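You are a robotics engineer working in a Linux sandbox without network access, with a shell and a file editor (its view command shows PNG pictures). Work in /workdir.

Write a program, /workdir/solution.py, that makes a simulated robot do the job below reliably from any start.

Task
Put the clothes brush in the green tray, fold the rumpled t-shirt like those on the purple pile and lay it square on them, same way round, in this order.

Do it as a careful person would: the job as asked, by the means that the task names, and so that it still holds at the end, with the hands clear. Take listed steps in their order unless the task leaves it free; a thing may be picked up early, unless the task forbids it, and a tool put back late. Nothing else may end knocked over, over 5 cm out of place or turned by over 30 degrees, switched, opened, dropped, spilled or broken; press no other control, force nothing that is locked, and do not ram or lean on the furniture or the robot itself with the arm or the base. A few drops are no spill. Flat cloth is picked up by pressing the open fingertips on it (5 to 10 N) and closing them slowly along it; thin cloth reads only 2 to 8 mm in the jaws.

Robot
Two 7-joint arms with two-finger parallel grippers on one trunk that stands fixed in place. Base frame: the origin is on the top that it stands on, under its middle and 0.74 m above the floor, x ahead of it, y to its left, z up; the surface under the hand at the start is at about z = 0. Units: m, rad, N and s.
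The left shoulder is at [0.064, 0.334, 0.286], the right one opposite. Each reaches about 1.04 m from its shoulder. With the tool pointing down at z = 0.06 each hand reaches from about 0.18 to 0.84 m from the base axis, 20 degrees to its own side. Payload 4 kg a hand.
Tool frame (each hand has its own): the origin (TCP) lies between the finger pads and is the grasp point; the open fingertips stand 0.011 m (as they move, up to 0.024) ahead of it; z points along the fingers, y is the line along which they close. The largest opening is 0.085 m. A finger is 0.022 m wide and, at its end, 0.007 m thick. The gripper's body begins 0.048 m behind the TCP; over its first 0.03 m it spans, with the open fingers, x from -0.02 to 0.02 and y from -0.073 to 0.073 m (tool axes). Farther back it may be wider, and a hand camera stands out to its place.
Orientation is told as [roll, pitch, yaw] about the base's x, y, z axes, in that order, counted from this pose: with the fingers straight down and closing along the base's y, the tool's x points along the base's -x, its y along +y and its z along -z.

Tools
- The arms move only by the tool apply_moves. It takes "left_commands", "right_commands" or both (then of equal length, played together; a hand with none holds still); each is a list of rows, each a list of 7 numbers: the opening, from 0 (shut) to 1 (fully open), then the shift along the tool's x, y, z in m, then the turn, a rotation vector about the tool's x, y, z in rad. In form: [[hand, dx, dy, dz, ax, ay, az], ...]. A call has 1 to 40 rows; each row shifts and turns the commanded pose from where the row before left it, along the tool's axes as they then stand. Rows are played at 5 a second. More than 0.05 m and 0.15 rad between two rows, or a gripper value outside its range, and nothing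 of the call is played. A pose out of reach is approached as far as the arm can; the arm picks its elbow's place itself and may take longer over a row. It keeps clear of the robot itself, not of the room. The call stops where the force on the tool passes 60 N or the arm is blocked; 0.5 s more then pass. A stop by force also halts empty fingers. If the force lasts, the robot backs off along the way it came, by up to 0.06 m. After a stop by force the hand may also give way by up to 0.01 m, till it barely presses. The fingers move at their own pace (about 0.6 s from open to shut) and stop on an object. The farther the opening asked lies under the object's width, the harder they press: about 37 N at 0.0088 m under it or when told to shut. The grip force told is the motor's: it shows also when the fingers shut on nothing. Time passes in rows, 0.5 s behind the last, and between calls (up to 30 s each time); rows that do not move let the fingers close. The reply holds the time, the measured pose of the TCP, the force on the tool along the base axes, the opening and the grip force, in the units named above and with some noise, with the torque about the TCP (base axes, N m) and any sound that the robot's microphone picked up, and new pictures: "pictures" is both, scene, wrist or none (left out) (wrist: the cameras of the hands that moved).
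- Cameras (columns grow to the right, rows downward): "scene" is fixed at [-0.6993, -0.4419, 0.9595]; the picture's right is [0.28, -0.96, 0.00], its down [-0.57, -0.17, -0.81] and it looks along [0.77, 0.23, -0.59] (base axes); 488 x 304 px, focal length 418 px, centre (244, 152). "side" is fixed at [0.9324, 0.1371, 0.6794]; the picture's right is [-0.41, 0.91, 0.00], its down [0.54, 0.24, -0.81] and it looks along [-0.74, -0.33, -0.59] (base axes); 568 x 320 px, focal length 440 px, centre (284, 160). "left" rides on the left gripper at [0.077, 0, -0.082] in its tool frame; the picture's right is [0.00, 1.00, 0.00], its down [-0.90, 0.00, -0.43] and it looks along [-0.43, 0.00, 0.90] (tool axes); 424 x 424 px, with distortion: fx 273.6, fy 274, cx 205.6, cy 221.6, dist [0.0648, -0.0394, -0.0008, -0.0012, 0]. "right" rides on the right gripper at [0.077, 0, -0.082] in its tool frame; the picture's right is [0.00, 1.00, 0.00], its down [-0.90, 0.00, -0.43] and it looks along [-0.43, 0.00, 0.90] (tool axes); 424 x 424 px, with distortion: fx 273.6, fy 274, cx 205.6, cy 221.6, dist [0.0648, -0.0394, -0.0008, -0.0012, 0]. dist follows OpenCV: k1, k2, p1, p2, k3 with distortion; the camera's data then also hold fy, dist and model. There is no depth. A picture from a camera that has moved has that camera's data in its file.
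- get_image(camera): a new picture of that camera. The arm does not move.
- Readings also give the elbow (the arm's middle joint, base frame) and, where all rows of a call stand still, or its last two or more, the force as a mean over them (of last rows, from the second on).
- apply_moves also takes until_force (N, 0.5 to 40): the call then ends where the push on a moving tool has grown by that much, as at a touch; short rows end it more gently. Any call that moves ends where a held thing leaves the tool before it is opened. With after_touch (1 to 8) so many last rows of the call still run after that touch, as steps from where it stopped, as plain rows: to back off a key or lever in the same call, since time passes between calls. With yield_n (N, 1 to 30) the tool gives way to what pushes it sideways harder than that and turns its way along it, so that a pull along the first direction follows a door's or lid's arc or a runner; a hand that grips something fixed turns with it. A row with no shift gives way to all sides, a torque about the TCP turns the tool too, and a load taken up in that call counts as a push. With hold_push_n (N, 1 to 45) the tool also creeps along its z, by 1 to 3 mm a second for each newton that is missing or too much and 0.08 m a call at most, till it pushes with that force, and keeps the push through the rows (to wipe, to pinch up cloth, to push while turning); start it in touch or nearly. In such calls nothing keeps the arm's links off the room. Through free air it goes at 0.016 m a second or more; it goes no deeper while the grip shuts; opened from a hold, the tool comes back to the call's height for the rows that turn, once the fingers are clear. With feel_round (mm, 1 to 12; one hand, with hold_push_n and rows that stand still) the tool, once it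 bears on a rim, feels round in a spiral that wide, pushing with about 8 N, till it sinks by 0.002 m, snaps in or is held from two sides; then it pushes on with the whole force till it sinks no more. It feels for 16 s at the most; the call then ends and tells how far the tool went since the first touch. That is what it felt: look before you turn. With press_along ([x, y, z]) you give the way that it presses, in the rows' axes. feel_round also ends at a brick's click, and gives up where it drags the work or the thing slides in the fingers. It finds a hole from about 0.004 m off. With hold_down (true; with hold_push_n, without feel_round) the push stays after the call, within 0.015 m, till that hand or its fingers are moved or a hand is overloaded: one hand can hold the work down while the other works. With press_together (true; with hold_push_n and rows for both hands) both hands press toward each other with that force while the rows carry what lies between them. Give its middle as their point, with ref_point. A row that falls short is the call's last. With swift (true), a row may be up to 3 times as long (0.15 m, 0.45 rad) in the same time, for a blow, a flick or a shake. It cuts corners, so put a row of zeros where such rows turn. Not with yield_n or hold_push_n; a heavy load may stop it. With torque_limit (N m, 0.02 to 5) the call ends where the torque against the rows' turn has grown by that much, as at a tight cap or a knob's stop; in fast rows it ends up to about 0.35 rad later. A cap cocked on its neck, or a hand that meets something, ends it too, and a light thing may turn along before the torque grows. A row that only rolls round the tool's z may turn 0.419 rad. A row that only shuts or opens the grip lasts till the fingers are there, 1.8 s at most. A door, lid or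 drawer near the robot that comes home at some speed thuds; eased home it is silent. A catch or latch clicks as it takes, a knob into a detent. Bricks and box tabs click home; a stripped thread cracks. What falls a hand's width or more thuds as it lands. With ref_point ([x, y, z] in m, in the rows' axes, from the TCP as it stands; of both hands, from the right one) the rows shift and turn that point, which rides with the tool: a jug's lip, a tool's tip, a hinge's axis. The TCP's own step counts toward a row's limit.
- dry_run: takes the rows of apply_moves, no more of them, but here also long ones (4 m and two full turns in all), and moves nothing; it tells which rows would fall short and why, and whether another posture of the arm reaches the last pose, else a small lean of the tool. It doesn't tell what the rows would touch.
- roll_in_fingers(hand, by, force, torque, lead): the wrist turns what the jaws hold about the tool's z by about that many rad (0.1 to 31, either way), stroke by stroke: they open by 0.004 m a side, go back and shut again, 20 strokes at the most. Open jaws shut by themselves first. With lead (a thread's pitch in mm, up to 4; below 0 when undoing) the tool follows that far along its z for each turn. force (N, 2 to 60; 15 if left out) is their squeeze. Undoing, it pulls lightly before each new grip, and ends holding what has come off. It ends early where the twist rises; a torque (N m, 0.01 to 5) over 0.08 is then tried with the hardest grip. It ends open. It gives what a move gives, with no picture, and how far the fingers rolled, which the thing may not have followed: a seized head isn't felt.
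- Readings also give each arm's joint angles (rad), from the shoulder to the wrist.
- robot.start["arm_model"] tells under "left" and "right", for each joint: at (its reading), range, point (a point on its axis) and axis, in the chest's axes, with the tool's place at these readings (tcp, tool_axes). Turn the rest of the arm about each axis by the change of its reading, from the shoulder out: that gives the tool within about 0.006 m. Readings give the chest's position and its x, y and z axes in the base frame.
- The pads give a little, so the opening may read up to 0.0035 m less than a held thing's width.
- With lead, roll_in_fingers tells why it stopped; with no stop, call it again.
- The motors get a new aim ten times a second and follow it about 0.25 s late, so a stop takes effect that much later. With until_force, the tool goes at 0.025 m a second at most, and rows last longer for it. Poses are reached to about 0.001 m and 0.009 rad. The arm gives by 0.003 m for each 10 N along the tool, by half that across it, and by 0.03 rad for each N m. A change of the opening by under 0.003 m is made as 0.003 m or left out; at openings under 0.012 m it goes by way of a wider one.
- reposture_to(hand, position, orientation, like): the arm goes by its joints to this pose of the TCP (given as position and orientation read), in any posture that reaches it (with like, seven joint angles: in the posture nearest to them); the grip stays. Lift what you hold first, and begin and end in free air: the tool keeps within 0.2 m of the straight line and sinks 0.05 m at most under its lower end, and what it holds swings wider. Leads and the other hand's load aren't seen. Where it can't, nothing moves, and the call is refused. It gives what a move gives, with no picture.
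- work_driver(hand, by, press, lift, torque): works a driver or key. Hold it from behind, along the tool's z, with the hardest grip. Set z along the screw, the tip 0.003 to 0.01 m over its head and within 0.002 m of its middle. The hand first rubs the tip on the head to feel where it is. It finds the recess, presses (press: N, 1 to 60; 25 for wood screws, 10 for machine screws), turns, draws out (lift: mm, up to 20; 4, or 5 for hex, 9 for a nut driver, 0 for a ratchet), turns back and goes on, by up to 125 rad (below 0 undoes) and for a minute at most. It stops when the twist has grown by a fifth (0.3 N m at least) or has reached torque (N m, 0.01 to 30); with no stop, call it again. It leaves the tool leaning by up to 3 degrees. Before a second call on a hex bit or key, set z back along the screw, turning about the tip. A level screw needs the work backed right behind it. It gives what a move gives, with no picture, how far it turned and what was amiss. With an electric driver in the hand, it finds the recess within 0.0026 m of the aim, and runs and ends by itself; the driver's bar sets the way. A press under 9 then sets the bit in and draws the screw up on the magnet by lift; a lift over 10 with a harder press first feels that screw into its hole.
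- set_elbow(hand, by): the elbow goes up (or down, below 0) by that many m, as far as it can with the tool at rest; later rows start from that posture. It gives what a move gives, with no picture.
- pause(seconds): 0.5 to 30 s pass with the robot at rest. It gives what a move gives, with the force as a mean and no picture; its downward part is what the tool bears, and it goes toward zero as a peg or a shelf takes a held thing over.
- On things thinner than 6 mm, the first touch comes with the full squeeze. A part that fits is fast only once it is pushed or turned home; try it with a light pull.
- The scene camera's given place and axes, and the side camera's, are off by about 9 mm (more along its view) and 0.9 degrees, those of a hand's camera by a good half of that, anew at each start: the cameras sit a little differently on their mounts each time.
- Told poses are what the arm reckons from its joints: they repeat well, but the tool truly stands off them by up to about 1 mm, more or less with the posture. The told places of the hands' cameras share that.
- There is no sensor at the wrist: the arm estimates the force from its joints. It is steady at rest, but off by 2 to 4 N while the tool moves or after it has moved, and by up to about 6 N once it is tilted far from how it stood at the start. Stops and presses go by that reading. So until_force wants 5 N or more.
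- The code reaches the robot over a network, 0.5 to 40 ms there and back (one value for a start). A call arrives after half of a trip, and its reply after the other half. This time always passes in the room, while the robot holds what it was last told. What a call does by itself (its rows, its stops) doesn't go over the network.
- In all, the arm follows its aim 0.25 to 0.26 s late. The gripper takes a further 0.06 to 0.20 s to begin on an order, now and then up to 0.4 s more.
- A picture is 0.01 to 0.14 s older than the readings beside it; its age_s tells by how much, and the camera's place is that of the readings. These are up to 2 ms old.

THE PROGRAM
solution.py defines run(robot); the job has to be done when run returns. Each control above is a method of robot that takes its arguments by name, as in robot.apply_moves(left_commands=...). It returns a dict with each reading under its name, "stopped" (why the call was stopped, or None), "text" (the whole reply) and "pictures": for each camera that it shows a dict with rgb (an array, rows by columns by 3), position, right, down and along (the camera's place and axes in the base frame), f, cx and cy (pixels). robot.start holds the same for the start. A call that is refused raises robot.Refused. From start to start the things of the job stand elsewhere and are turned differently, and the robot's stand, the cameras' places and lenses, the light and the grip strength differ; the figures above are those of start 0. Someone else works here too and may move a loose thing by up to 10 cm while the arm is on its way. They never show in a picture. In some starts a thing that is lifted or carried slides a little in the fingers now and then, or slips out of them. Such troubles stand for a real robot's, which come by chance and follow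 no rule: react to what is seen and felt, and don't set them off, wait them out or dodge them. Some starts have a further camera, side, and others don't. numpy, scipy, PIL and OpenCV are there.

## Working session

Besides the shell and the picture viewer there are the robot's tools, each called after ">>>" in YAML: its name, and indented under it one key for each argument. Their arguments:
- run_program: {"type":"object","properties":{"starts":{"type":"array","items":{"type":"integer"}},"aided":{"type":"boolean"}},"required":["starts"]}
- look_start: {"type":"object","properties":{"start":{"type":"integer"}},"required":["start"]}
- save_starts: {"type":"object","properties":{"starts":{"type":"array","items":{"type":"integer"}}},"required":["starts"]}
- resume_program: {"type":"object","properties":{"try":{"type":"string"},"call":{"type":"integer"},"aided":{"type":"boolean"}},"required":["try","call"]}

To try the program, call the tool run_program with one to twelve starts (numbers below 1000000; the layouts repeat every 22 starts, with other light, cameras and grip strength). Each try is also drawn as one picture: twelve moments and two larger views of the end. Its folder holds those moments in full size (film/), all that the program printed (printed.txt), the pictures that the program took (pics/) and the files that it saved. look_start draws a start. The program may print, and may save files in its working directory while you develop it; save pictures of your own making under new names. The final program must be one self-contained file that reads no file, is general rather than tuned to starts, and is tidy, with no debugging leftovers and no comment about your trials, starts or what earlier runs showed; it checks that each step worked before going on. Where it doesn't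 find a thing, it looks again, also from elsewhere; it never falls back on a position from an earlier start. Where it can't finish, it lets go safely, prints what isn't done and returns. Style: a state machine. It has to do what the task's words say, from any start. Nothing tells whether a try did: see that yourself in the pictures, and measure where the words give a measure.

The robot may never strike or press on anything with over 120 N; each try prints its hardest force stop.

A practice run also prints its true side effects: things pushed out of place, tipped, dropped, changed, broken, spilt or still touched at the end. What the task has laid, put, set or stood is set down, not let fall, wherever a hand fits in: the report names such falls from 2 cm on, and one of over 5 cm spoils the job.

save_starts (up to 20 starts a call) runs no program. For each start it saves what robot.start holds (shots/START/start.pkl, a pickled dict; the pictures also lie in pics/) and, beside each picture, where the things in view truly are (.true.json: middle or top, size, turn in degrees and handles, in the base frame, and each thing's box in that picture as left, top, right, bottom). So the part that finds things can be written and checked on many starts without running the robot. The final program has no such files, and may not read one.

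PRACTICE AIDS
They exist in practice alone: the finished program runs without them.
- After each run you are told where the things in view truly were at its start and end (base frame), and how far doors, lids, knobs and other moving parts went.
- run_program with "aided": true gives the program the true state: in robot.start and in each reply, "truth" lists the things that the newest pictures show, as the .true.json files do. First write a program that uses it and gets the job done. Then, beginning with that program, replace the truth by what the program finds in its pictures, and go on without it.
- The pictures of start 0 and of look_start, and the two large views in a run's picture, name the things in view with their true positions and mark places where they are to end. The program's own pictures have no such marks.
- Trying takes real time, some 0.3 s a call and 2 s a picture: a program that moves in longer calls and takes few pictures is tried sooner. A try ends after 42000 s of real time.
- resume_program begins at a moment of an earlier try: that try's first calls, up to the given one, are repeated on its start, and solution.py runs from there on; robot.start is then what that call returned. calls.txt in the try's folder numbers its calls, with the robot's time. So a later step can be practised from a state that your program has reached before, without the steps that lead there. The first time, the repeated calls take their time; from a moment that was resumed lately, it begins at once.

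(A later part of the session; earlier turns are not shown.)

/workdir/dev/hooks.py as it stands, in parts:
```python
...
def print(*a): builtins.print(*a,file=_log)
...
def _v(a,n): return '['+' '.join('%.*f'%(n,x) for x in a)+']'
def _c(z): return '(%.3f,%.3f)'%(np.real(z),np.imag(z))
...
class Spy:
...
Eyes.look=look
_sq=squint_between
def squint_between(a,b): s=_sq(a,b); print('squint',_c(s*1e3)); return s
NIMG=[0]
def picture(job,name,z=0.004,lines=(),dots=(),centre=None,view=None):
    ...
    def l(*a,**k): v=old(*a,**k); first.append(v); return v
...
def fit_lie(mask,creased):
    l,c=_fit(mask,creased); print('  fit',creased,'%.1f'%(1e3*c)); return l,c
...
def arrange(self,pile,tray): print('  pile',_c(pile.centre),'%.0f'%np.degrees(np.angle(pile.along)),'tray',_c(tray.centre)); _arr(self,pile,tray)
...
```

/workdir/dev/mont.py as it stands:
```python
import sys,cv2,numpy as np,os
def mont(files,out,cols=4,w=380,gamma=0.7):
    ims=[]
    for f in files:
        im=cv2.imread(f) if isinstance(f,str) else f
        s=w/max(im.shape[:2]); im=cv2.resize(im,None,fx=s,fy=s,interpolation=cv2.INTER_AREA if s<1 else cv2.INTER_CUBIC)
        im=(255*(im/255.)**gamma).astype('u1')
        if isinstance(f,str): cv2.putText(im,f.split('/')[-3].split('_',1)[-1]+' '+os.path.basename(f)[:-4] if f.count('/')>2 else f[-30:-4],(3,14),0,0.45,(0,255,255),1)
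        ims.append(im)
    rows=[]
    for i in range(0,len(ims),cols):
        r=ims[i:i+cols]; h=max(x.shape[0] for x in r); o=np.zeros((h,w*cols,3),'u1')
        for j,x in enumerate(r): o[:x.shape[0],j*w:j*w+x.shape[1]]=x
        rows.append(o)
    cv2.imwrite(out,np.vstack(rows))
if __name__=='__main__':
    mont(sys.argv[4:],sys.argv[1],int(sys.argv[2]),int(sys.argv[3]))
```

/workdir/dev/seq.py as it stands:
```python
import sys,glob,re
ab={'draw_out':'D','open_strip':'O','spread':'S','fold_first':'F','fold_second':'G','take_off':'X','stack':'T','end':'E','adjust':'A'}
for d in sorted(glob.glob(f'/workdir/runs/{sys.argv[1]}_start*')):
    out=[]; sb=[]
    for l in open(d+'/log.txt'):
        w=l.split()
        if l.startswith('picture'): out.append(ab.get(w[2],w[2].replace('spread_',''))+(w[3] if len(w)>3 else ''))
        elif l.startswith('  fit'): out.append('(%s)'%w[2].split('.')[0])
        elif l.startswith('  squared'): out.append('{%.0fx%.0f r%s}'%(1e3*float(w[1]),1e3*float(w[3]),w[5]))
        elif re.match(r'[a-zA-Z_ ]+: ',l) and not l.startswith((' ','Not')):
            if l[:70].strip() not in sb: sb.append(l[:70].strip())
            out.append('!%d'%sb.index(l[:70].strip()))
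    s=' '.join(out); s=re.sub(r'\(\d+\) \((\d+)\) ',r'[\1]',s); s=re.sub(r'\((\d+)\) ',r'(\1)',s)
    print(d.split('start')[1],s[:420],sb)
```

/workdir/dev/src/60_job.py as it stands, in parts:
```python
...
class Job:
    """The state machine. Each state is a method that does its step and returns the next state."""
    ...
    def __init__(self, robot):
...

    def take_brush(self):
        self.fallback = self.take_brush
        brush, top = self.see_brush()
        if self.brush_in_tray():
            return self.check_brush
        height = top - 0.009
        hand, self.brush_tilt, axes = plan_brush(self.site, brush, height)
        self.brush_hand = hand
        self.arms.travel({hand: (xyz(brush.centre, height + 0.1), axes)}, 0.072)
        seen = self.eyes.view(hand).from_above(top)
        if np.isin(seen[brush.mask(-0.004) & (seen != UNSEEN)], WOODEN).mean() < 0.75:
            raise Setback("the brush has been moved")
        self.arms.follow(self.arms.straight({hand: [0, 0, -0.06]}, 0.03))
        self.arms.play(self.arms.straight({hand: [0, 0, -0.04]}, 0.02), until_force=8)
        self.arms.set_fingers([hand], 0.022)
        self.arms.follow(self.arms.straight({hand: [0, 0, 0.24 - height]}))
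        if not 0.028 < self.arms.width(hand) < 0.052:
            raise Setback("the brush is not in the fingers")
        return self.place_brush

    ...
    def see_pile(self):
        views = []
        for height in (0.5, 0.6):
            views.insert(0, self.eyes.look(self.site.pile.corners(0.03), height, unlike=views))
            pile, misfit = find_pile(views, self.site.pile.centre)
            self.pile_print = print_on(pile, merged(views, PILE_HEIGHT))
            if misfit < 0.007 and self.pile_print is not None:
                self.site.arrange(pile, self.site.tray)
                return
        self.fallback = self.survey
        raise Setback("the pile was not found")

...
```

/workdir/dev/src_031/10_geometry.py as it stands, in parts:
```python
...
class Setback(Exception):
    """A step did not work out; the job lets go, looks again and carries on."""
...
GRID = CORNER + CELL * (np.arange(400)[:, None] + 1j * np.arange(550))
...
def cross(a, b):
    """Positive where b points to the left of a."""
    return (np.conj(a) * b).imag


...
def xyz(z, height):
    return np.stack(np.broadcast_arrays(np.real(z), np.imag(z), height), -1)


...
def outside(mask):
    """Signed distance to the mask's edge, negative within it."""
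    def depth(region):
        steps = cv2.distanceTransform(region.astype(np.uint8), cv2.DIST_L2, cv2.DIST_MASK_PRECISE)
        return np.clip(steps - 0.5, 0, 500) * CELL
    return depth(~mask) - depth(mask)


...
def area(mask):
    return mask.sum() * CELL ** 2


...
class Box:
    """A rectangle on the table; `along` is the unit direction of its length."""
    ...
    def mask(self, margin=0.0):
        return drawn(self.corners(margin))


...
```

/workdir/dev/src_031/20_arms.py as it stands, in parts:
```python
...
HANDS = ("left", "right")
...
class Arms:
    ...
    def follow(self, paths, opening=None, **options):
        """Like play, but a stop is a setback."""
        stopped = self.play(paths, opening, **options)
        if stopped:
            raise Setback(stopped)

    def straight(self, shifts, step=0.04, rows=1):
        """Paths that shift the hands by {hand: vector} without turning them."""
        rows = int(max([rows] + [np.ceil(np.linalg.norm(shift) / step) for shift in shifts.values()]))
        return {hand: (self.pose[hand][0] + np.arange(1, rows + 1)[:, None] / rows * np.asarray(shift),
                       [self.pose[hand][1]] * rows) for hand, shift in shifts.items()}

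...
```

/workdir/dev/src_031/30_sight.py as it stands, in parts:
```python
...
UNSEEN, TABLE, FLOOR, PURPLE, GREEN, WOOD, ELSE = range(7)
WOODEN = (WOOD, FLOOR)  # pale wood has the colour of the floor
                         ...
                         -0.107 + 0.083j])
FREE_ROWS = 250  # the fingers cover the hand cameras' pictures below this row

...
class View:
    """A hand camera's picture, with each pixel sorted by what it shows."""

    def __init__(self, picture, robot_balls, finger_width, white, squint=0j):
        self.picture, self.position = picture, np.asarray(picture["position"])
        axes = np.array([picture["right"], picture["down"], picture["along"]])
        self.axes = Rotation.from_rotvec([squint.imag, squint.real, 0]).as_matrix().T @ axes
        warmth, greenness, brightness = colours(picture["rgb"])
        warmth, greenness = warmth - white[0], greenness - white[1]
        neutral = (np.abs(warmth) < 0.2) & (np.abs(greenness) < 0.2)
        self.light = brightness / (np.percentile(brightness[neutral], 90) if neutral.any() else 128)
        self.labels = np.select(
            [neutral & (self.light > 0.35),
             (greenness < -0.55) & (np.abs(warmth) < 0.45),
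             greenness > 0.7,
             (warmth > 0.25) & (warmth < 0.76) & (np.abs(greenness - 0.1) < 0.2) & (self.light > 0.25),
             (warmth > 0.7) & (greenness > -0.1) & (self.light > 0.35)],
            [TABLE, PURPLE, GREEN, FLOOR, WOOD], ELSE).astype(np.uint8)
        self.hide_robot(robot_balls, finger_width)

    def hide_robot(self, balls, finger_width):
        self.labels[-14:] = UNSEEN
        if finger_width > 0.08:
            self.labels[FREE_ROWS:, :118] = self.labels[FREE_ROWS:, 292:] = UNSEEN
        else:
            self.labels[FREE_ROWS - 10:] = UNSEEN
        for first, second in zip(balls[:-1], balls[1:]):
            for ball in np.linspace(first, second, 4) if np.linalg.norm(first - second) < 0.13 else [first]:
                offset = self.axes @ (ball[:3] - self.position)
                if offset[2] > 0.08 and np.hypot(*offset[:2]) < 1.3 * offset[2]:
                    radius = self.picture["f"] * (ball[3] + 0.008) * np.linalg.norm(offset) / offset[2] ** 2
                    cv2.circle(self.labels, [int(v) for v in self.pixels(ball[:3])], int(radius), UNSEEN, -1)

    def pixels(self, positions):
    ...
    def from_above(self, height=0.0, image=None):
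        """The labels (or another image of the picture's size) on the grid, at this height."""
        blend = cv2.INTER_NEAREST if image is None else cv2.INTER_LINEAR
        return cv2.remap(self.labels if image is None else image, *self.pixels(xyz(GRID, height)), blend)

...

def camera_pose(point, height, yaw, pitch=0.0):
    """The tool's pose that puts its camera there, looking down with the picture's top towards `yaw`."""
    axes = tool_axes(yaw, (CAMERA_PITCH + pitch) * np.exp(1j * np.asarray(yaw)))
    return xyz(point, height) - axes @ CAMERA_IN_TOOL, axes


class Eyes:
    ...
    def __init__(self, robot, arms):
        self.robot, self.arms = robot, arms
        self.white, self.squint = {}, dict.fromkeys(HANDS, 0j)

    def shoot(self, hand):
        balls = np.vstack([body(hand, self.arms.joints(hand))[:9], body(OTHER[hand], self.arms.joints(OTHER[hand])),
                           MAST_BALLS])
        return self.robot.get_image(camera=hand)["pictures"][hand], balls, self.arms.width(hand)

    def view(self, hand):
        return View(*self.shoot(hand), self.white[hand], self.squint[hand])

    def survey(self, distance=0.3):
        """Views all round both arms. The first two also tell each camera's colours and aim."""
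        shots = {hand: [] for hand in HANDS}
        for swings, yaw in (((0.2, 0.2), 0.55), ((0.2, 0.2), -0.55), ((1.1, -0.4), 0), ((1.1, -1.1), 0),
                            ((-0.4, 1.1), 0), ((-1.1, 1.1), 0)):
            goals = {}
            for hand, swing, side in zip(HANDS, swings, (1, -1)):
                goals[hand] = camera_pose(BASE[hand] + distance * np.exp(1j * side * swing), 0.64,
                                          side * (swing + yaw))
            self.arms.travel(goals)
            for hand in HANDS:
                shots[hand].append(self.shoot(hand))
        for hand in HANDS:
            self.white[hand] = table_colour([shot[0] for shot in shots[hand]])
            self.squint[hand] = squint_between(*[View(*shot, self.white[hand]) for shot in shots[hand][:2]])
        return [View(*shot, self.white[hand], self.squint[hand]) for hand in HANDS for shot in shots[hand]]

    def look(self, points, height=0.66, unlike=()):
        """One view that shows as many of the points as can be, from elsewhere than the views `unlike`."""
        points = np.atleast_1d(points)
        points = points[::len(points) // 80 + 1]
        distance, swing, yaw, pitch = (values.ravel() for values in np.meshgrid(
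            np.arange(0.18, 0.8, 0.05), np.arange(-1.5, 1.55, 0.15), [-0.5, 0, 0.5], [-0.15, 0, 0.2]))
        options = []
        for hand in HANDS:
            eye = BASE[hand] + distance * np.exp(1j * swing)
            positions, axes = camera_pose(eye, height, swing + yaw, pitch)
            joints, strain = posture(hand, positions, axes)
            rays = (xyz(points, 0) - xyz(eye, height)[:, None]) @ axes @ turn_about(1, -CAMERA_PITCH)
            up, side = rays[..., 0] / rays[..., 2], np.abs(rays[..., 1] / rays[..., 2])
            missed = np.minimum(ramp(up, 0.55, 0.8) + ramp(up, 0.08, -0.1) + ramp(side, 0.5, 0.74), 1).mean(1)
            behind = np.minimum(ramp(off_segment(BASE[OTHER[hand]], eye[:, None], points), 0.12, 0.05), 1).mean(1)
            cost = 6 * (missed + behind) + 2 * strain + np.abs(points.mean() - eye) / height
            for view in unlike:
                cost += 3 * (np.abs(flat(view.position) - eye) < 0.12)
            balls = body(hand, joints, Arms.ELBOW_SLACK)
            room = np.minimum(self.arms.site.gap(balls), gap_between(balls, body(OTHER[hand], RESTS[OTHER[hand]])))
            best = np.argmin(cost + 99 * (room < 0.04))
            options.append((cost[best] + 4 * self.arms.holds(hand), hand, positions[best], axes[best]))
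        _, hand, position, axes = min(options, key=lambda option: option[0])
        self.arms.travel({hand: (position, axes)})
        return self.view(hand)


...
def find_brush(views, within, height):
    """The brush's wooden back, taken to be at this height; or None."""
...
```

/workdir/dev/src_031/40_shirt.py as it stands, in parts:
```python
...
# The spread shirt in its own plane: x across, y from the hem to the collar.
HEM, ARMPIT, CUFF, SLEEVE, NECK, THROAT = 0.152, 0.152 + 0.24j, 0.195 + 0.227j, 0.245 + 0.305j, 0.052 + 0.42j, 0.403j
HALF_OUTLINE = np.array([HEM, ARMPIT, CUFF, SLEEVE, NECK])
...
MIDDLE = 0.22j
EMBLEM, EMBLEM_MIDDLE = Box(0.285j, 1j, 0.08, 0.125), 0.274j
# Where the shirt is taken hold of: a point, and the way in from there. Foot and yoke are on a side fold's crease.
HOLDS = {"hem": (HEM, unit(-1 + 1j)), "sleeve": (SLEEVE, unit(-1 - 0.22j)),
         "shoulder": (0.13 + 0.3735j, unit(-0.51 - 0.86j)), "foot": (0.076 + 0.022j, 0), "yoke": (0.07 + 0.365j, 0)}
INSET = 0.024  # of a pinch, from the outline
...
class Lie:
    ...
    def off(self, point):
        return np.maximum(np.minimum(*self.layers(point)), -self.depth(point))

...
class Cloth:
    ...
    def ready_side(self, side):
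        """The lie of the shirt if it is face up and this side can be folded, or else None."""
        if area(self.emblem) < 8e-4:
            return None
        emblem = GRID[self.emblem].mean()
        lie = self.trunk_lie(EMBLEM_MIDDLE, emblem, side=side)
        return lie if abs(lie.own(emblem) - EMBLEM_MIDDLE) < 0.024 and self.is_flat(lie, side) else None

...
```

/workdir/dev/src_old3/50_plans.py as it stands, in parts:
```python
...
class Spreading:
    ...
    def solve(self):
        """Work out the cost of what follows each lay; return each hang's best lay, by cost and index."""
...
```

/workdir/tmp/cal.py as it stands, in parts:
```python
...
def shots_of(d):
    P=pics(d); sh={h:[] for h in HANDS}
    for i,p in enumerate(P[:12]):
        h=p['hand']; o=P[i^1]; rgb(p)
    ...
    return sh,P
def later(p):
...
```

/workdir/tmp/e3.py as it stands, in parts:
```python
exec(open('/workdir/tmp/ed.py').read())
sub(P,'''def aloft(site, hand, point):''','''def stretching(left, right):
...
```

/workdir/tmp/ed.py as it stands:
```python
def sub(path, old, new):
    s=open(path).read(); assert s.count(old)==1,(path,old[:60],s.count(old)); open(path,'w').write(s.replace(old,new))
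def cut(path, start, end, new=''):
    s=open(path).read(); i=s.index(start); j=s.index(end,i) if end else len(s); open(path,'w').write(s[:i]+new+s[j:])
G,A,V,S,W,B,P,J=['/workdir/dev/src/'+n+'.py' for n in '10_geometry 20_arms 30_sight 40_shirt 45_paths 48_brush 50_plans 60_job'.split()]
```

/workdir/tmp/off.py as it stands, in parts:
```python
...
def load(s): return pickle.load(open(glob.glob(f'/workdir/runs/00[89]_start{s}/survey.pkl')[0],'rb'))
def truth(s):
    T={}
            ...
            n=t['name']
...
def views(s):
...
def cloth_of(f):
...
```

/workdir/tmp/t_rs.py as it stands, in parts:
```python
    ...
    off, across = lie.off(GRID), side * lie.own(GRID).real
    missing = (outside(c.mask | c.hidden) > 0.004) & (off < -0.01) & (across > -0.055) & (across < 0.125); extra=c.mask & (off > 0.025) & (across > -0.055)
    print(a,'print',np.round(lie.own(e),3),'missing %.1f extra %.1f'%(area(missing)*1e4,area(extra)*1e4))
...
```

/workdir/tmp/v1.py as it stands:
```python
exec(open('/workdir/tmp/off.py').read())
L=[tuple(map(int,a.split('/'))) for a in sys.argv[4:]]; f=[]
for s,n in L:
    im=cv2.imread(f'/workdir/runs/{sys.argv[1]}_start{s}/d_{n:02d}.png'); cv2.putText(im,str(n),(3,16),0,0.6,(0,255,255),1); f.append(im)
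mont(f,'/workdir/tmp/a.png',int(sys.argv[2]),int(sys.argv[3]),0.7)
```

```bash
cd /workdir; cat > tmp/e1.py <<'EOF'
exec(open('/workdir/tmp/ed.py').read())
sub(V,'''    def __init__(self, picture, robot_balls, finger_width, white, squint=0j):
        self.picture, self.position = picture, np.asarray(picture["position"])
        axes = np.array([picture["right"], picture["down"], picture["along"]])
        self.axes = Rotation.from_rotvec([squint.imag, squint.real, 0]).as_matrix().T @ axes
''','''    def __init__(self, picture, robot_balls, finger_width, white, error=np.zeros(6)):
        self.picture = picture
        self.mount(error)
''')
sub(V,'''    def hide_robot(self''','''    def mount(self, error):
        """Correct the camera's told place and axes by a shift and a turn in its own frame."""
        axes = np.array([self.picture["right"], self.picture["down"], self.picture["along"]])
        self.position = self.picture["position"] + error[:3] @ axes
        self.axes = Rotation.from_rotvec(error[3:]).as_matrix().T @ axes
        return self

    def grain(self, blur):
        """The fine shading of the table in this picture."""
        table = np.float32(self.labels == TABLE)
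        fine, coarse = (cv2.GaussianBlur(np.log(self.light) * table, (0, 0), size)
                        / (cv2.GaussianBlur(table, (0, 0), size) + 1e-6) for size in (blur, 3 * blur))
        return fine - coarse

    def hide_robot(self''')
cut(V,'def squint_between','def camera_pose','''def mounting_error(views):
    """A camera's shift and turn on its mount: those that make the table's grain agree in all its views."""
    bare = np.array([outside(view.from_above() != TABLE) > 0.025 for view in views])[:, ::2, ::2]
    shared = bare.sum(0) > 1
    if shared.sum() < 300:
        return np.zeros(6)
    bare, points, error = bare[:, shared], xyz(GRID[::2, ::2][shared], 0), np.zeros(6)

    def disagreement(guess):
        shades = np.array([ndimage.map_coordinates(grain, view.mount(guess * MOUNT_PLAY).pixels(points)[::-1], order=1)
                           for view, grain in zip(views, grains)])
        return (shades - (shades * bare).sum(0) / bare.sum(0))[bare]

    for blur in (4, 4, 4, 4, 2.5, 2.5, 2.5, 2.5, 1.5, 1.5, 1.5, 1.5, 1.5, 1.5):
        grains = [view.grain(blur) for view in views]
        misfit = disagreement(error)
        weight = 1 / np.hypot(9 * np.median(np.abs(misfit)) + 1e-6, 3 * misfit)
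        slopes = 2 * weight * [disagreement(error + step) - disagreement(error - step) for step in np.eye(6) / 4]
        error -= 1.6 * np.linalg.solve(slopes @ slopes.T + np.eye(6), slopes @ (weight * misfit) + error)
    return error * MOUNT_PLAY if np.abs(error).max() < 5 else np.zeros(6)


''')
sub(V,'''FREE_ROWS = 250''','''MOUNT_PLAY = np.array([0.003, 0.003, 0.005, 0.006, 0.006, 0.006])  # a hand camera's usual shift and turn
FREE_ROWS = 250''')
sub(V,'self.white, self.squint = {}, dict.fromkeys(HANDS, 0j)','self.white, self.error = {}, {}')
sub(V,'return View(*self.shoot(hand), self.white[hand], self.squint[hand])','return View(*self.shoot(hand), self.white[hand], self.error[hand])')
sub(V,"The first two also tell each camera's colours and aim.","They also tell each camera's colours and how it sits.")
sub(V,'self.squint[hand] = squint_between(*[View(*shot, self.white[hand]) for shot in shots[hand][:2]])','self.error[hand] = mounting_error([View(*shot, self.white[hand]) for shot in shots[hand]])')
sub(V,'self.white[hand], self.squint[hand]) for hand','self.white[hand], self.error[hand]) for hand')
sub(V,'[-0.5, 0, 0.5], [-0.15, 0, 0.2]))','[-0.5, 0, 0.5], [-0.35, -0.15, 0, 0.2]))')
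sub(J,'''        seen = self.eyes.view(hand).from_above(top)
        if np.isin(seen[brush.mask(-0.004) & (seen != UNSEEN)], WOODEN).mean() < 0.75:
            raise Setback("the brush has been moved")
        self.arms.follow(self.arms.straight({hand: [0, 0, -0.06]}, 0.03))
''','''        self.arms.follow(self.arms.straight({hand: xyz(self.aim_at_brush(hand, top), -0.06)}, 0.03))
''')
sub(J,'''    def take_brush(self):''','''    def aim_at_brush(self, hand, top):
        """From just above it: the sideways shift that centres the fingers on the brush."""
        brush, seen = self.brush, self.eyes.view(hand).from_above(top)
        wood = np.isin(seen, WOODEN) & brush.mask(0.02)
        if area(wood) > 5e-4:
            shift = 1j * brush.along * np.median(cross(brush.along, GRID[wood] - brush.centre))
            if wood[replace(brush, centre=brush.centre + shift).mask(-0.006) & (seen != UNSEEN)].mean() > 0.7:
                return shift
        raise Setback("the brush has been moved")

    def take_brush(self):''')
sub(J,'''                self.site.arrange(pile, self.site.tray)
                return
''','''                aside = cross(pile.along, self.pile_print - pile.centre) - EMBLEM_ASIDE  # side faces mislead the outline
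                self.site.arrange(replace(pile, centre=pile.centre + 1j * pile.along * aside), self.site.tray)
                return
''')
sub(S,'''EMBLEM, EMBLEM_MIDDLE = Box(0.285j, 1j, 0.08, 0.125), 0.274j''','''EMBLEM, EMBLEM_MIDDLE, EMBLEM_ASIDE = Box(0.285j, 1j, 0.08, 0.125), 0.274j, 0.003''')
sub('/workdir/dev/hooks.py','''_sq=squint_between
def squint_between(a,b): s=_sq(a,b); print('squint',_c(s*1e3)); return s''','''_me=mounting_error
def mounting_error(v): e=_me(v); print('mount',_v(e*1e3,0)); return e
_aim=Job.aim_at_brush
def aim_at_brush(self,hand,top): s=_aim(self,hand,top); print('  aim',_c(s)); return s
Job.aim_at_brush=aim_at_brush''')
EOF
python3 tmp/e1.py; cat > tmp/cal6.py <<'EOF'
__name__='x'; exec(open('/workdir/tmp/cal.py').read())
exec(open('/workdir/dev/src/60_job.py').read())
for run in('030','031'):
  C=pickle.load(open(f'/workdir/tmp/cal_{run}.pkl','rb'))
  for d in sorted(glob.glob(f'/workdir/runs/{run}_start*')):
    s=int(d.split('start')[-1]); sh,P=shots_of(d); E={}; t=time.time()
    for h in HANDS: w=C[s,h][0]; E[h]=mounting_error([View(*x,w) for x in sh[h]])
    t=time.time()-t; T=truth(s%22); b=[v for k,v in T.items() if 'brush' in k][0]; bc=complex(*b.get('centre',b.get('top'))[:2])
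    p,q=P[12:14]; v=View(*later(p),C[s,p['hand']][0],E[p['hand']]); br=find_brush([v],np.abs(GRID-bc)<0.15,.096)
    job=Job.__new__(Job); job.brush=br; u=View(*later(q)[:2],0.072,C[s,q['hand']][0],E[q['hand']]); job.eyes=type('E',(),{'view':lambda s,h:u})()
    try: a=job.aim_at_brush('left',.096) if br and q['position'][2]<.35 else np.nan
    except Setback as e: a=np.inf
    print(s,'%.1fs'%t,'dev %.1f'%(1e3*max(np.abs(E[h]-C[s,h][2]).max() for h in HANDS)),br and (np.round(1e3*(br.centre-bc)/br.along),np.round(1e3*(br.centre+a-bc)/br.along)),flush=True)
EOF
python3 tmp/cal6.py
```

```text
110 3.0s dev 0.7 (np.complex128(-0+0j), np.complex128(-0-0j))
111 3.0s dev 0.5 (np.complex128(-2+1j), np.complex128(-2-2j))
112 2.2s dev 1.1 (np.complex128(3+3j), np.complex128(3+0j))
114 2.3s dev 0.9 (np.complex128(-2+0j), np.complex128(-2+1j))
115 2.3s dev 1.0 (np.complex128(4+0j), np.complex128(4-1j))
116 2.2s dev 1.1 (np.complex128(2+5j), np.complex128(2+0j))
117 2.3s dev 0.7 (np.complex128(-1+2j), np.complex128(-1-1j))
118 2.4s dev 0.6 (np.complex128(1+3j), np.complex128(1+3j))
119 2.4s dev 1.0 (np.complex128(1j), np.complex128(2j))
120 2.8s dev 0.5 (np.complex128(1-1j), np.complex128(1-2j))
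121 2.4s dev 0.4 (np.complex128(-1+1j), np.complex128(-1-0j))
122 2.3s dev 0.9 (np.complex128(1+2j), np.complex128(1+2j))
123 2.4s dev 0.7 (np.complex128(4+3j), np.complex128(4-0j))
124 2.4s dev 0.8 (np.complex128(-0-1j), np.complex128(-0-1j))
125 2.4s dev 1.2 (np.complex128(-1+1j), np.complex128(-1+1j))
126 3.0s dev 0.8 (np.complex128(2-0j), np.complex128(2-3j))
127 2.5s dev 0.8 (np.complex128(-1+1j), np.complex128(-1-1j))
128 2.9s dev 0.5 (np.complex128(-1+0j), np.complex128(-1+1j))
129 2.9s dev 0.7 (np.complex128(1+1j), np.complex128(1+3j))
130 2.7s dev 0.7 (np.complex128(2-2j), np.complex128(2-1j))
131 2.3s dev 0.5 (np.complex128(-2+7j), np.complex128(-2-0j))
132 3.0s dev 1.3 (np.complex128(1-1j), np.complex128(1+2j))
138 2.3s dev 0.5 (np.complex128(-3+4j), np.complex128(-3+0j))
144 2.3s dev 0.6 (np.complex128(2-2j), np.complex128(2-3j))
```

```bash
cd /workdir; cat > tmp/t_fit.py <<'EOF'
exec(open('/workdir/tmp/off.py').read())
out={}
for d in sorted(glob.glob(f'/workdir/runs/031_start*')):
    names={int(l.split()[1]):l.split()[2] for l in open(d+'/log.txt') if l.startswith('picture')}
    for f in sorted(glob.glob(d+'/m_*.pkl')):
        n=int(f[-6:-4]); c=cloth_of(f); r=[s for s in(1,-1) if c.ready_side(s)]; fits=None
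        if names.get(n,'').startswith(('spread','draw','open')): fits=[fit_lie(c.mask,k)[1] for k in(False,True)]
        out[int(d[-3:]),n]=names.get(n,'?'),r,fits
pickle.dump(out,open(sys.argv[1],'wb'))
EOF
(python3 tmp/t_fit.py tmp/fit_old.pkl &) ; sleep 5; cat > tmp/e2.py <<'EOF'
exec(open('/workdir/tmp/ed.py').read())
sub(S,'''HEM, ARMPIT, CUFF, SLEEVE, NECK, THROAT = 0.152, 0.152 + 0.24j, 0.195 + 0.227j, 0.245 + 0.305j, 0.052 + 0.42j, 0.403j''','''HEM, ARMPIT, CUFF, SLEEVE = 0.157, 0.157 + 0.25j, 0.2 + 0.243j, 0.245 + 0.322j
NECK, THROAT = 0.055 + 0.425j, 0.414j''')
sub(S,'Box(0.285j, 1j, 0.08, 0.125), 0.274j','Box(0.289j, 1j, 0.08, 0.125), 0.282j')
sub(S,'(0.13 + 0.3735j','(0.13 + 0.384j')
sub(S,'(off > 0.025) & (across','(off > 0.03) & (across')
EOF
python3 tmp/e2.py; time python3 tmp/t_fit.py tmp/fit_new.pkl; python3 - <<'EOF'
import pickle,numpy as np
a,b=[pickle.load(open(f'/workdir/tmp/fit_{n}.pkl','rb')) for n in('old','new')]
for k in a:
    if a[k][1]!=b[k][1]: print(k,a[k][0],a[k][1],b[k][1])
F=np.array([[a[k][2],b[k][2]] for k in a if a[k][2]])*1e3
m=F.min(2); print(len(F),'mean old/new',m.mean(0), 'under16',(m<16).sum(0), 'of those',m[m[:,0]<16].mean(0))
for k in a:
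    if a[k][2] and (min(a[k][2])<.016)!=(min(b[k][2])<.016): print(k,a[k][0],np.round(1e3*np.array(a[k][2]),1),np.round(1e3*np.array(b[k][2]),1))
EOF
```

```text
(123, 12) fold_first [-1] [1, -1]
(125, 6) bad [] [1]
(125, 7) spread_slhe [] [1]
(125, 9) bad [] [1]
(125, 10) spread_hehe [] [1]
(129, 5) spread_hehe [-1] [1, -1]
(129, 10) bad [] [1]
(129, 23) fold_first [1] [1, -1]
(130, 6) fold_first [-1] []
(138, 15) fold_first [-1] []
(144, 6) bad [] [1]
(144, 7) spread_hesl [] [1]
(144, 20) bad [] [1]
126 mean old/new [16.61549994 16.76242422] under16 [73 70] of those [8.86567594 8.58698519]
(123, 4) spread_hehe [26.  14.5] [31.9 17. ]
(125, 16) draw_out [39.6 14.6] [41.4 16.9]
(127, 3) spread_slsl [40.9 14.9] [41.2 17. ]
real	0m41.240s
user	0m37.136s
sys	0m3.422s
```

```bash
cd /workdir; for s in 123 124 125 126 127 128 129 130 132 138 144; do echo "== $s"; grep -E "folded|squared|stack along|Spreading the" runs/031_start$s/log.txt | cut -c1-150; done; python3 dev/seq.py 031
```

```text
== 123
  folded True -1 [72 68 80 91 99] [150 153 152 225 184] y -26 418 print (-0.012,0.270)
  squared 0.433 x 0.182 ragged 13 turn 0.5 widths [162 159 160 170 179] print (0.079,0.005)
  stack along -119 106 across -127 88 print (0.006,-0.007)
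== 124
  folded True 1 [94 86 90 90 94] [154 150 150 214 190] y -6 426 print (0.009,0.281)
  squared 0.430 x 0.184 ragged 8 turn -0.9 widths [184 176 168 172 172] print (0.071,-0.006)
  stack along -118 110 across -110 95 print (-0.001,-0.015)
== 125
Spreading the shirt again: the first side fold is off
Spreading the shirt again: the first side fold is off
  folded True 1 [98 94 94 89 90] [144 152 152 214 160] y -3 421 print (-0.007,0.283)
  squared 0.426 x 0.201 ragged 7 turn 0.7 widths [201 197 190 188 181] print (0.077,0.011)
Spreading the shirt again: the side folds are off
  folded True 1 [87 87 84 86 90] [152 150 152 217 211] y -5 436 print (0.008,0.286)
  squared 0.435 x 0.180 ragged 7 turn -1.2 widths [179 174 170 170 173] print (0.072,-0.002)
  stack along -124 113 across -113 96 print (-0.000,-0.016)
== 126
  folded True 1 [84 79 83 88 89] [150 151 151 221 187] y -4 422 print (0.007,0.276)
  squared 0.427 x 0.173 ragged 7 turn -1.5 widths [174 170 167 167 165] print (0.072,-0.002)
  stack along -122 115 across -91 114 print (0.005,-0.002)
== 127
  folded True -1 [90 83 84 81 79] [152 151 152 238 165] y -9 418 print (-0.009,0.271)
  squared 0.427 x 0.193 ragged 4 turn 2.5 widths [193 182 174 164 160] print (0.071,0.009)
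  stack along -124 117 across -103 108 print (0.006,-0.004)
== 128
  folded True 1 [90 80 82 84 88] [146 151 154 237 168] y -5 418 print (0.002,0.268)
  squared 0.433 x 0.177 ragged 8 turn 0.8 widths [177 172 170 168 172] print (0.069,0.004)
  stack along -119 104 across -102 110 print (0.001,-0.004)
== 129
Spreading the shirt again: the first side fold is off
  folded False 1 [112 96 83 77 69] [146 152 152 221 152] y -4 422 print (-0.005,0.277)
Spreading the shirt again: the first side fold is off
  folded False -1 [105 102 100 98 103] [151 152 149 213 209] y -4 439 print (-0.017,0.286)
Spreading the shirt again: the first side fold is off
Spreading the shirt again: the first side fold is off
  folded True 1 [90 88 87 94 98] [154 152 151 212 190] y -9 431 print (0.009,0.290)
  squared 0.428 x 0.180 ragged 8 turn -1.5 widths [174 174 172 174 180] print (0.082,0.004)
  stack along -130 111 across -97 108 print (0.018,0.010)
== 130
  folded True -1 [95 81 77 77 76] [148 151 155 245 203] y -6 422 print (0.008,0.278)
  squared 0.420 x 0.189 ragged 8 turn -0.7 widths [190 169 160 160 154] print (0.074,-0.006)
  stack along -137 110 across -93 113 print (0.003,-0.002)
== 132
  folded True -1 [77 78 73 70 72] [136 151 154 229 191] y -10 422 print (0.005,0.296)
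  squared 0.426 x 0.183 ragged 25 turn -1.5 widths [166 175 156 150 154] print (0.090,0.000)
Spreading the shirt again: the side folds are off
  folded True -1 [86 87 90 95 102] [152 153 151 211 195] y -14 428 print (-0.009,0.276)
  squared 0.434 x 0.180 ragged 5 turn 1.2 widths [176 172 172 174 180] print (0.071,0.002)
  stack along -118 107 across -109 104 print (0.004,-0.006)
== 138
  folded False 1 [90 92 98 104 121] [154 153 151 218 199] y -7 432 print (0.008,0.283)
Spreading the shirt again: the first side fold is off
  folded False 1 [139 117 96 80 65] [140 152 161 246 151] y -3 425 print (-0.004,0.271)
Spreading the shirt again: the first side fold is off
Spreading the shirt again: the first side fold is off
  folded True -1 [93 87 90 90 97] [157 151 149 230 175] y -11 422 print (-0.012,0.269)
  squared 0.427 x 0.173 ragged 6 turn -0.7 widths [170 167 170 170 173] print (0.069,0.003)
  stack along -120 113 across -108 90 print (0.004,-0.008)
== 144
Spreading the shirt again: the first side fold is off
  folded False -1 [96 95 94 104 116] [150 152 152 173 181] y -9 433 print (-0.016,0.279)
Spreading the shirt again: the first side fold is off
  folded True 1 [80 35 79 89 100] [149 150 152 215 196] y -9 431 print (0.004,0.281)
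  squared 0.434 x 0.182 ragged 56 turn -1.7 widths [181 128 171 179 180] print (0.071,-0.002)
Spreading the shirt again: the side folds are off
Spreading the shirt again: the first side fold is off
  folded True 1 [92 33 71 76 76] [151 152 154 236 179] y -21 416 print (0.003,0.263)
  squared 0.435 x 0.182 ragged 44 turn -0.6 widths [182 137 159 161 159] print (0.069,-0.006)
Spreading the shirt again: the side folds are off
123 [31]D1.0 [20]O1.4 [9]hehe9.7 [14]hehe7.2 !0 [37]D0.9 [25]O1.4 [5]hesl10.1 [8]hesl11.4 [11]slsl13.1 [5]hehe9.2 (9)hehe10.0 F5.5 G0.2 {433x182 r13} T2.7 X0.9 [27]D0.8 [15]D0.7 [16]O1.4 !1 [38]D1.0 [18]O1.5 [5]hesl9.7 [9]hesl9.1 [6]hesl9.3 [8]shsh13.3 [16]D0.7 [25]O1.4 [6]slsl8.7 ['spread: stopped in row 9 (left hand): the held thing left the tool; th', 'open_strip: the cloth is not in the fingers']
124 [32]D1.0 [25]D1.0 [22]D0.9 [30]D1.0 [27]D0.9 [27]O4.9 [10]hehe12.5 F7.7 G0.4 {430x184 r8} T2.4 []
125 [31]D0.9 [24]O0.8 [6]slhe8.8 [4]shsh8.3 F3.6 bad !0 [6]slhe9.1 F3.6 bad !0 [6]hehe6.4 F5.1 G0.4 {426x201 r7} bad !1 [12]D0.7 [22]O0.8 [14]D0.7 [28]O0.9 [13]D0.7 [26]O0.8 [6]shsh8.6 F3.2 G0.2 {435x180 r7} T3.2 ['Spreading the shirt again: the first side fold is off', 'Spreading the shirt again: the side folds are off']
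126 [32]D0.7 [30]D0.6 [24]O1.4 [4]shsh8.2 [11]hehe6.0 F3.8 G0.3 {427x173 r7} T3.1 []
127 [32]D0.9 [12]D0.9 [14]slsl13.1 [7]shsh12.6 [10]hehe12.2 F6.7 G0.8 {427x193 r4} T3.3 []
128 [31]D0.8 [34]O1.6 [8]hehe9.0 (12)hehe9.3 [10]hehe9.3 !0 [26]D0.6 [20]O2.1 [4]slsl9.9 [8]hehe11.3 F3.1 G0.4 {433x177 r8} T1.9 ['spread: stopped in row 3 (left hand): the held thing left the tool; th']
129 [30]D0.8 [33]O1.5 [8]slsl11.3 [6]hehe12.1 [6]hehe10.1 [9]hehe11.2 [12]shsh12.1 [11]hesl17.0 F4.1 bad !0 [5]hehe12.2 F6.2 bad !0 F4.4 bad !0 [5]hehe12.6 F6.1 bad !0 [8]slhe14.9 [7]hehe14.3 [9]shsh12.1 [14]hehe9.6 F5.7 G0.8 {428x180 r8} T1.6 ['Spreading the shirt again: the first side fold is off']
130 [31]D0.7 [29]D0.9 [28]O2.8 [5]slhe10.4 [6]shsh10.7 F7.9 G0.3 {420x189 r8} T5.7 []
131 !0 !0 !0 !0 !0 !0 !0 !0 !0 !0 !0 !0 !0 !0 !0 !0 !0 !0 !0 !0 !0 ['take_brush: the brush has been moved']
132 !0 [31]D0.6 [27]O1.8 [6]hehe8.2 [11]hehe8.1 [10]hehe8.6 F2.9 G0.6 {426x183 r25} bad !1 [15]D0.5 [22]D0.5 [30]D0.6 [24]D0.6 [26]O1.8 [5]shsh8.1 [10]hehe8.4 F2.9 G0.5 {434x180 r5} T2.0 ['place_brush: stopped (right hand): the held thing left the tool; the c', 'Spreading the shirt again: the side folds are off']
138 [32]D0.9 [29]D0.7 [30]D0.8 [25]D0.8 [27]D0.7 [25]O2.5 [12]hehe26.3 [11]slhe25.6 [11]slhe22.7 F7.0 bad !0 [5]slhe24.2 F7.0 bad !0 F6.1 bad !0 [4]hesl22.2 [11]slsl24.3 [7]hehe19.6 F7.6 G0.7 {427x173 r6} T2.1 ['Spreading the shirt again: the first side fold is off']
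144 [32]D0.9 [32]O2.4 [8]hehe22.7 (11)hehe20.4 F7.3 bad !0 [6]hesl21.3 F5.6 bad !0 F16.3 G0.3 {434x182 r56} bad !1 [17]D0.8 [23]O3.0 [8]slsl22.8 [7]slsl21.9 [9]slsl24.7 [9]hehe25.7 F7.0 bad !0 F13.8 G0.3 {435x182 r44} bad !1 [17]D1.1 [30]D0.7 [20]O2.2 [6]hesl23.9 [11]slsl33.2 [7]slsl23.9 [9]slsl24.8 [10]hehe25.1 [11]hesl34.6 ['Spreading the shirt again: the first side fold is off', 'Spreading the shirt again: the side folds are off']
```

```bash
cd /workdir; sed -i 's/off > 0.025/off > 0.03/' tmp/t_rs.py; python3 tmp/t_rs.py 031/130/6/-1 031/138/15/-1 031/138/13/1 031/138/13/-1 031/129/12/1 031/129/17/1 031/129/17/-1 031/138/10/1 031/138/10/-1 031/144/8/-1
```

```text
031/130/6/-1 print (0.002+0.284j) missing 2.9 extra 0.0
031/138/15/-1 print (-0.018+0.269j) missing 5.9 extra 4.2
031/138/13/1 print (-0.001+0.272j) missing 0.2 extra 0.0
031/138/13/-1 print (0.004+0.273j) missing 0.0 extra 0.0
031/129/12/1 print (0.003+0.277j) missing 1.6 extra 0.0
031/129/17/1 print (-0.006+0.274j) missing 0.0 extra 0.0
031/129/17/-1 print (-0.042+0.272j) missing 0.0 extra 0.0
031/138/10/1 print (-0.015+0.278j) missing 0.0 extra 0.0
031/138/10/-1 print (0.007+0.275j) missing 0.0 extra 0.0
031/144/8/-1 print (-0.013+0.283j) missing 0.0 extra 0.0
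```

View /workdir/tmp/a.png

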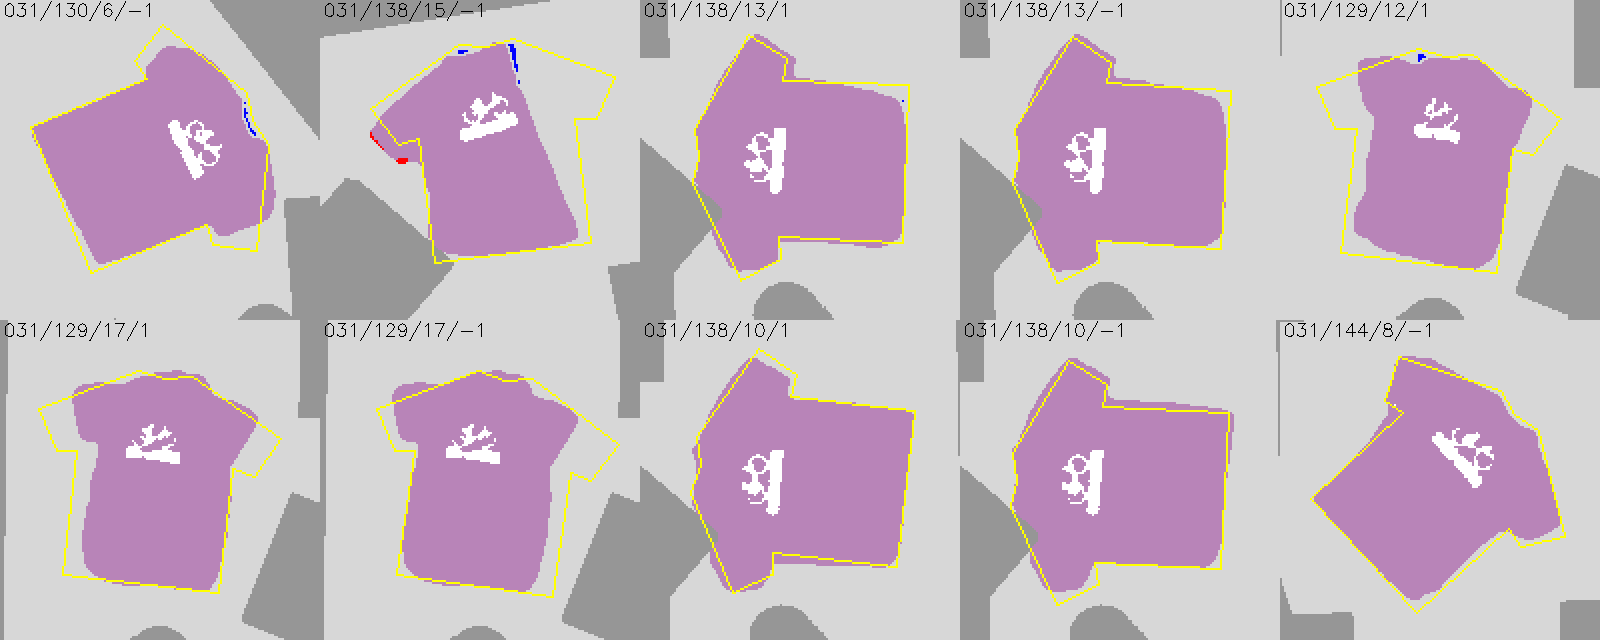

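```bash
cd /workdir; python3 tmp/v1.py 031 6 300 138/10 138/11 138/13 138/14 138/15 138/16 129/12 129/13 129/14 129/15 129/17 129/18 144/8 144/9 144/10 144/11 144/12 125/13; grep -A22 -E "^== fold_first" runs/031_start138/log.txt | grep -vE "repost" | cut -c1-220 | head -60
```

```text
== fold_first t 480.5
  plan left (0.467,-0.232) -> (0.645,-0.275) lean 0.00 max 0.60 end 0.60 cost 7.02
  plan right (0.431,-0.576) -> (0.333,-0.443) lean 0.00 max 0.80 end 0.20 cost 7.02
picture 10 fold_first 7.0
   t491.6 +1.2 r1 n1 l [0.468 -0.232 0.133] F[0 1 1] w40.3 dq[-0.0 0.0 -0.0] r [0.430 -0.576 0.133] F[0 -2 -0] w40.3 dq[-0.0 0.0 -0.0]  
   t492.8 +1.2 r1 n3 l [0.468 -0.232 0.053] F[0 3 0] w40.3 dq[0.0 0.0 -0.0] r [0.431 -0.576 0.053] F[1 -2 -2] w40.3 dq[-0.0 0.0 -0.0]  
   t493.9 +1.1 r12 n3 l [0.468 -0.232 0.025] F[1 1 3] w40.3 dq[0.0 0.0 -0.0] r [0.431 -0.577 0.025] F[0 -1 3] w40.9 dq[-0.0 0.0 -0.0]  
   t496.6 +2.7 r63 n5 l [0.467 -0.233 0.027] F[1 1 2] w3.5 dq[0.0 0.0 -0.0] r [0.431 -0.576 0.026] F[0 -1 2] w3.5 dq[-0.0 0.0 -0.0]  
   t504.1 +7.5 r170 n34 l [0.561 -0.110 0.171] F[-1 0 -2] w3.2 dq[0.1 -0.1 0.1] r [0.249 -0.277 0.170] F[1 0 -1] w3.2 dq[-0.3 0.3 -0.1]  
   t506.6 +2.5 r63 n10 l [0.645 -0.274 0.032] F[-2 1 -1] w3.2 dq[0.1 -0.2 0.3] r [0.333 -0.443 0.033] F[-1 -3 0] w3.2 dq[-0.2 0.2 -0.2]  
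   t507.7 +1.1 r24 n1 l [0.646 -0.274 0.033] F[-1 -0 3] w24.5 dq[0.1 -0.2 0.3] r [0.333 -0.443 0.033] F[-0 -3 0] w24.5 dq[-0.2 0.2 -0.2]  
   t508.6 +0.9 r21 n2 l [0.658 -0.300 0.034] F[-3 0 1] w24.5 dq[0.1 -0.2 0.3] r [0.347 -0.470 0.037] F[1 -0 -0] w24.5 dq[-0.2 0.2 -0.2]  
   t509.9 +1.3 r14 n3 l [0.631 -0.245 0.146] F[-2 -1 0] w24.5 dq[0.1 -0.2 0.3] r [0.357 -0.489 0.148] F[1 0 -2] w24.5 dq[-0.2 0.2 -0.1]  
== check_first t 509.9
   t521.5 +1.4 r1 n1 l [0.368 -0.059 0.553] F[0 -1 -2] w85.1 dq[-0.0 0.0 -0.0]  
shirt area 0.1138 box 0.441 x 0.350 print 0.0056 views 1 (0.473,-0.258)
  folded False 1 [90 92 98 104 121] [154 153 151 218 199] y -7 432 print (0.008,0.283)
picture 11 bad
Spreading the shirt again: the first side fold is off
--
== fold_first t 522.5
== make_out t 522.5
  fit False 28.6
  fit True 5.8
== spread t 522.5
  plan left (0.495,-0.054) -> (0.182,-0.248) lean 0.00 max 0.92 end 0.20 cost 24.22
  plan right (0.256,-0.253) -> (0.229,-0.540) lean 0.30 max 0.87 end 0.26 cost 24.22
picture 12 spread_slhe 24.2
   t535.5 +1.1 r1 n1 l [0.495 -0.054 0.133] F[-1 1 0] w39.9 dq[0.0 -0.0 0.0] r [0.255 -0.229 0.134] F[-0 -1 -3] w40.3 dq[-0.0 0.0 -0.0]  
   t536.7 +1.2 r1 n3 l [0.496 -0.055 0.053] F[-0 1 0] w39.9 dq[0.0 -0.0 0.0] r [0.257 -0.250 0.055] F[0 -0 -2] w40.3 dq[0.0 -0.0 0.0]  
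   t537.8 +1.1 r12 n3 l [0.496 -0.055 0.025] F[-1 1 6] w39.9 dq[0.0 -0.0 0.0] r [0.258 -0.250 0.026] F[0 -2 3] w40.3 dq[0.0 -0.1 0.1]  
   t545.1 +7.3 r191 n5 l [0.496 -0.055 0.027] F[-0 3 4] w6.6 dq[0.0 -0.0 0.0] r [0.258 -0.250 0.028] F[0 -1 1] w2.4 dq[0.0 -0.0 0.1]  
   t547.6 +2.5 r58 n9 swift l [0.513 -0.125 0.540] F[-0 -1 -1] w3.2 dq[0.0 -0.0 0.0] r [0.327 -0.281 0.542] F[2 -2 -2] w2.4 dq[0.0 -0.0 -0.0]  
   t549.4 +1.8 r39 n3 until l [0.536 -0.104 0.539] F[-2 -3 0] w3.2 dq[0.0 -0.0 0.0] r [0.305 -0.301 0.541] F[0 -1 -2] w2.4 dq[0.1 -0.1 -0.0]  
   t554.9 +5.5 r143 n25 swift l [0.181 -0.248 0.034] F[1 4 1] w3.2 dq[-0.0 0.1 -0.1] r [0.228 -0.539 0.033] F[2 0 -0] w2.4 dq[0.3 -0.4 0.4]  
   t556.1 +1.2 r24 n1 l [0.181 -0.248 0.034] F[1 4 0] w24.5 dq[-0.0 0.1 -0.1] r [0.229 -0.538 0.033] F[2 -0 -0] w24.5 dq[0.3 -0.4 0.4]  
   t557.3 +1.2 r25 n3 l [0.153 -0.251 0.036] F[0 2 -1] w24.5 dq[0.1 -0.1 0.1] r [0.199 -0.543 0.037] F[1 0 -1] w24.5 dq[0.3 -0.4 0.4]  
   t558.5 +1.2 r16 n3 l [0.198 -0.244 0.146] F[-0 2 -0] w24.1 dq[0.0 -0.1 0.1] r [0.215 -0.530 0.147] F[2 -2 -2] w24.5 dq[0.5 -0.5 0.1]  
== inspect t 558.5
--
== fold_first t 569.5
  plan left (0.444,-0.213) -> (0.644,-0.275) lean 0.00 max 0.60 end 0.60 cost 6.95
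  plan right (0.428,-0.557) -> (0.334,-0.442) lean 0.00 max 0.80 end 0.20 cost 6.95
picture 13 fold_first 7.0
   t580.3 +1.1 r1 n1 l [0.445 -0.213 0.133] F[2 2 0] w40.3 dq[-0.0 0.0 -0.0] r [0.429 -0.556 0.133] F[1 0 -1] w40.3 dq[-0.0 0.0 -0.0]  
   t581.5 +1.2 r3 n3 l [0.445 -0.214 0.054] F[-0 2 -2] w40.3 dq[-0.0 0.0 -0.0] r [0.428 -0.557 0.053] F[0 -1 -1] w40.3 dq[-0.0 0.0 -0.0]  
   t582.7 +1.2 r15 n3 l [0.445 -0.214 0.025] F[-0 1 2] w40.3 dq[-0.0 0.0 -0.0] r [0.429 -0.557 0.025] F[1 -1 4] w40.3 dq[-0.0 0.0 -0.0]  
   t585.1 +2.4 r51 n5 l [0.445 -0.214 0.027] F[-0 0 3] w3.5 dq[-0.0 0.0 -0.0] r [0.429 -0.556 0.026] F[2 0 4] w2.4 dq[-0.0 0.0 -0.0]  
   t593.4 +8.3 r141 n35 l [0.560 -0.111 0.171] F[0 0 0] w3.2 dq[0.1 -0.1 0.1] r [0.249 -0.274 0.171] F[2 0 -1] w2.4 dq[-0.6 0.6 -0.0]  
   t596.8 +3.4 r57 n10 l [0.644 -0.276 0.031] F[-0 -1 2] w3.2 dq[0.1 -0.2 0.3] r [0.334 -0.442 0.033] F[-0 -2 -0] w2.4 dq[-0.2 0.3 -0.4]  
   t597.9 +1.1 r17 n1 l [0.644 -0.276 0.033] F[1 0 2] w24.5 dq[0.1 -0.2 0.3] r [0.334 -0.442 0.033] F[-0 -2 -1] w24.5 dq[-0.2 0.3 -0.4]  
   t598.8 +0.9 r13 n2 l [0.657 -0.302 0.035] F[-1 2 1] w24.5 dq[0.1 -0.2 0.3] r [0.348 -0.469 0.038] F[1 -0 -2] w24.5 dq[-0.2 0.3 -0.3]  
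   t600.1 +1.3 r8 n3 l [0.630 -0.247 0.145] F[-2 -1 1] w24.5 dq[0.1 -0.2 0.3] r [0.358 -0.489 0.147] F[1 0 -2] w24.5 dq[-0.3 0.4 -0.2]  
== check_first t 600.1
   t611.3 +1.3 r1 n1 l [0.368 -0.059 0.552] F[-1 1 -0] w84.7 dq[-0.0 0.0 -0.0]  
shirt area 0.1091 box 0.439 x 0.328 print 0.0052 views 1 (0.470,-0.259)
  folded False 1 [139 117 96 80 65] [140 152 161 246 151] y -3 425 print (-0.004,0.271)
picture 14 bad
Spreading the shirt again: the first side fold is off
--
```

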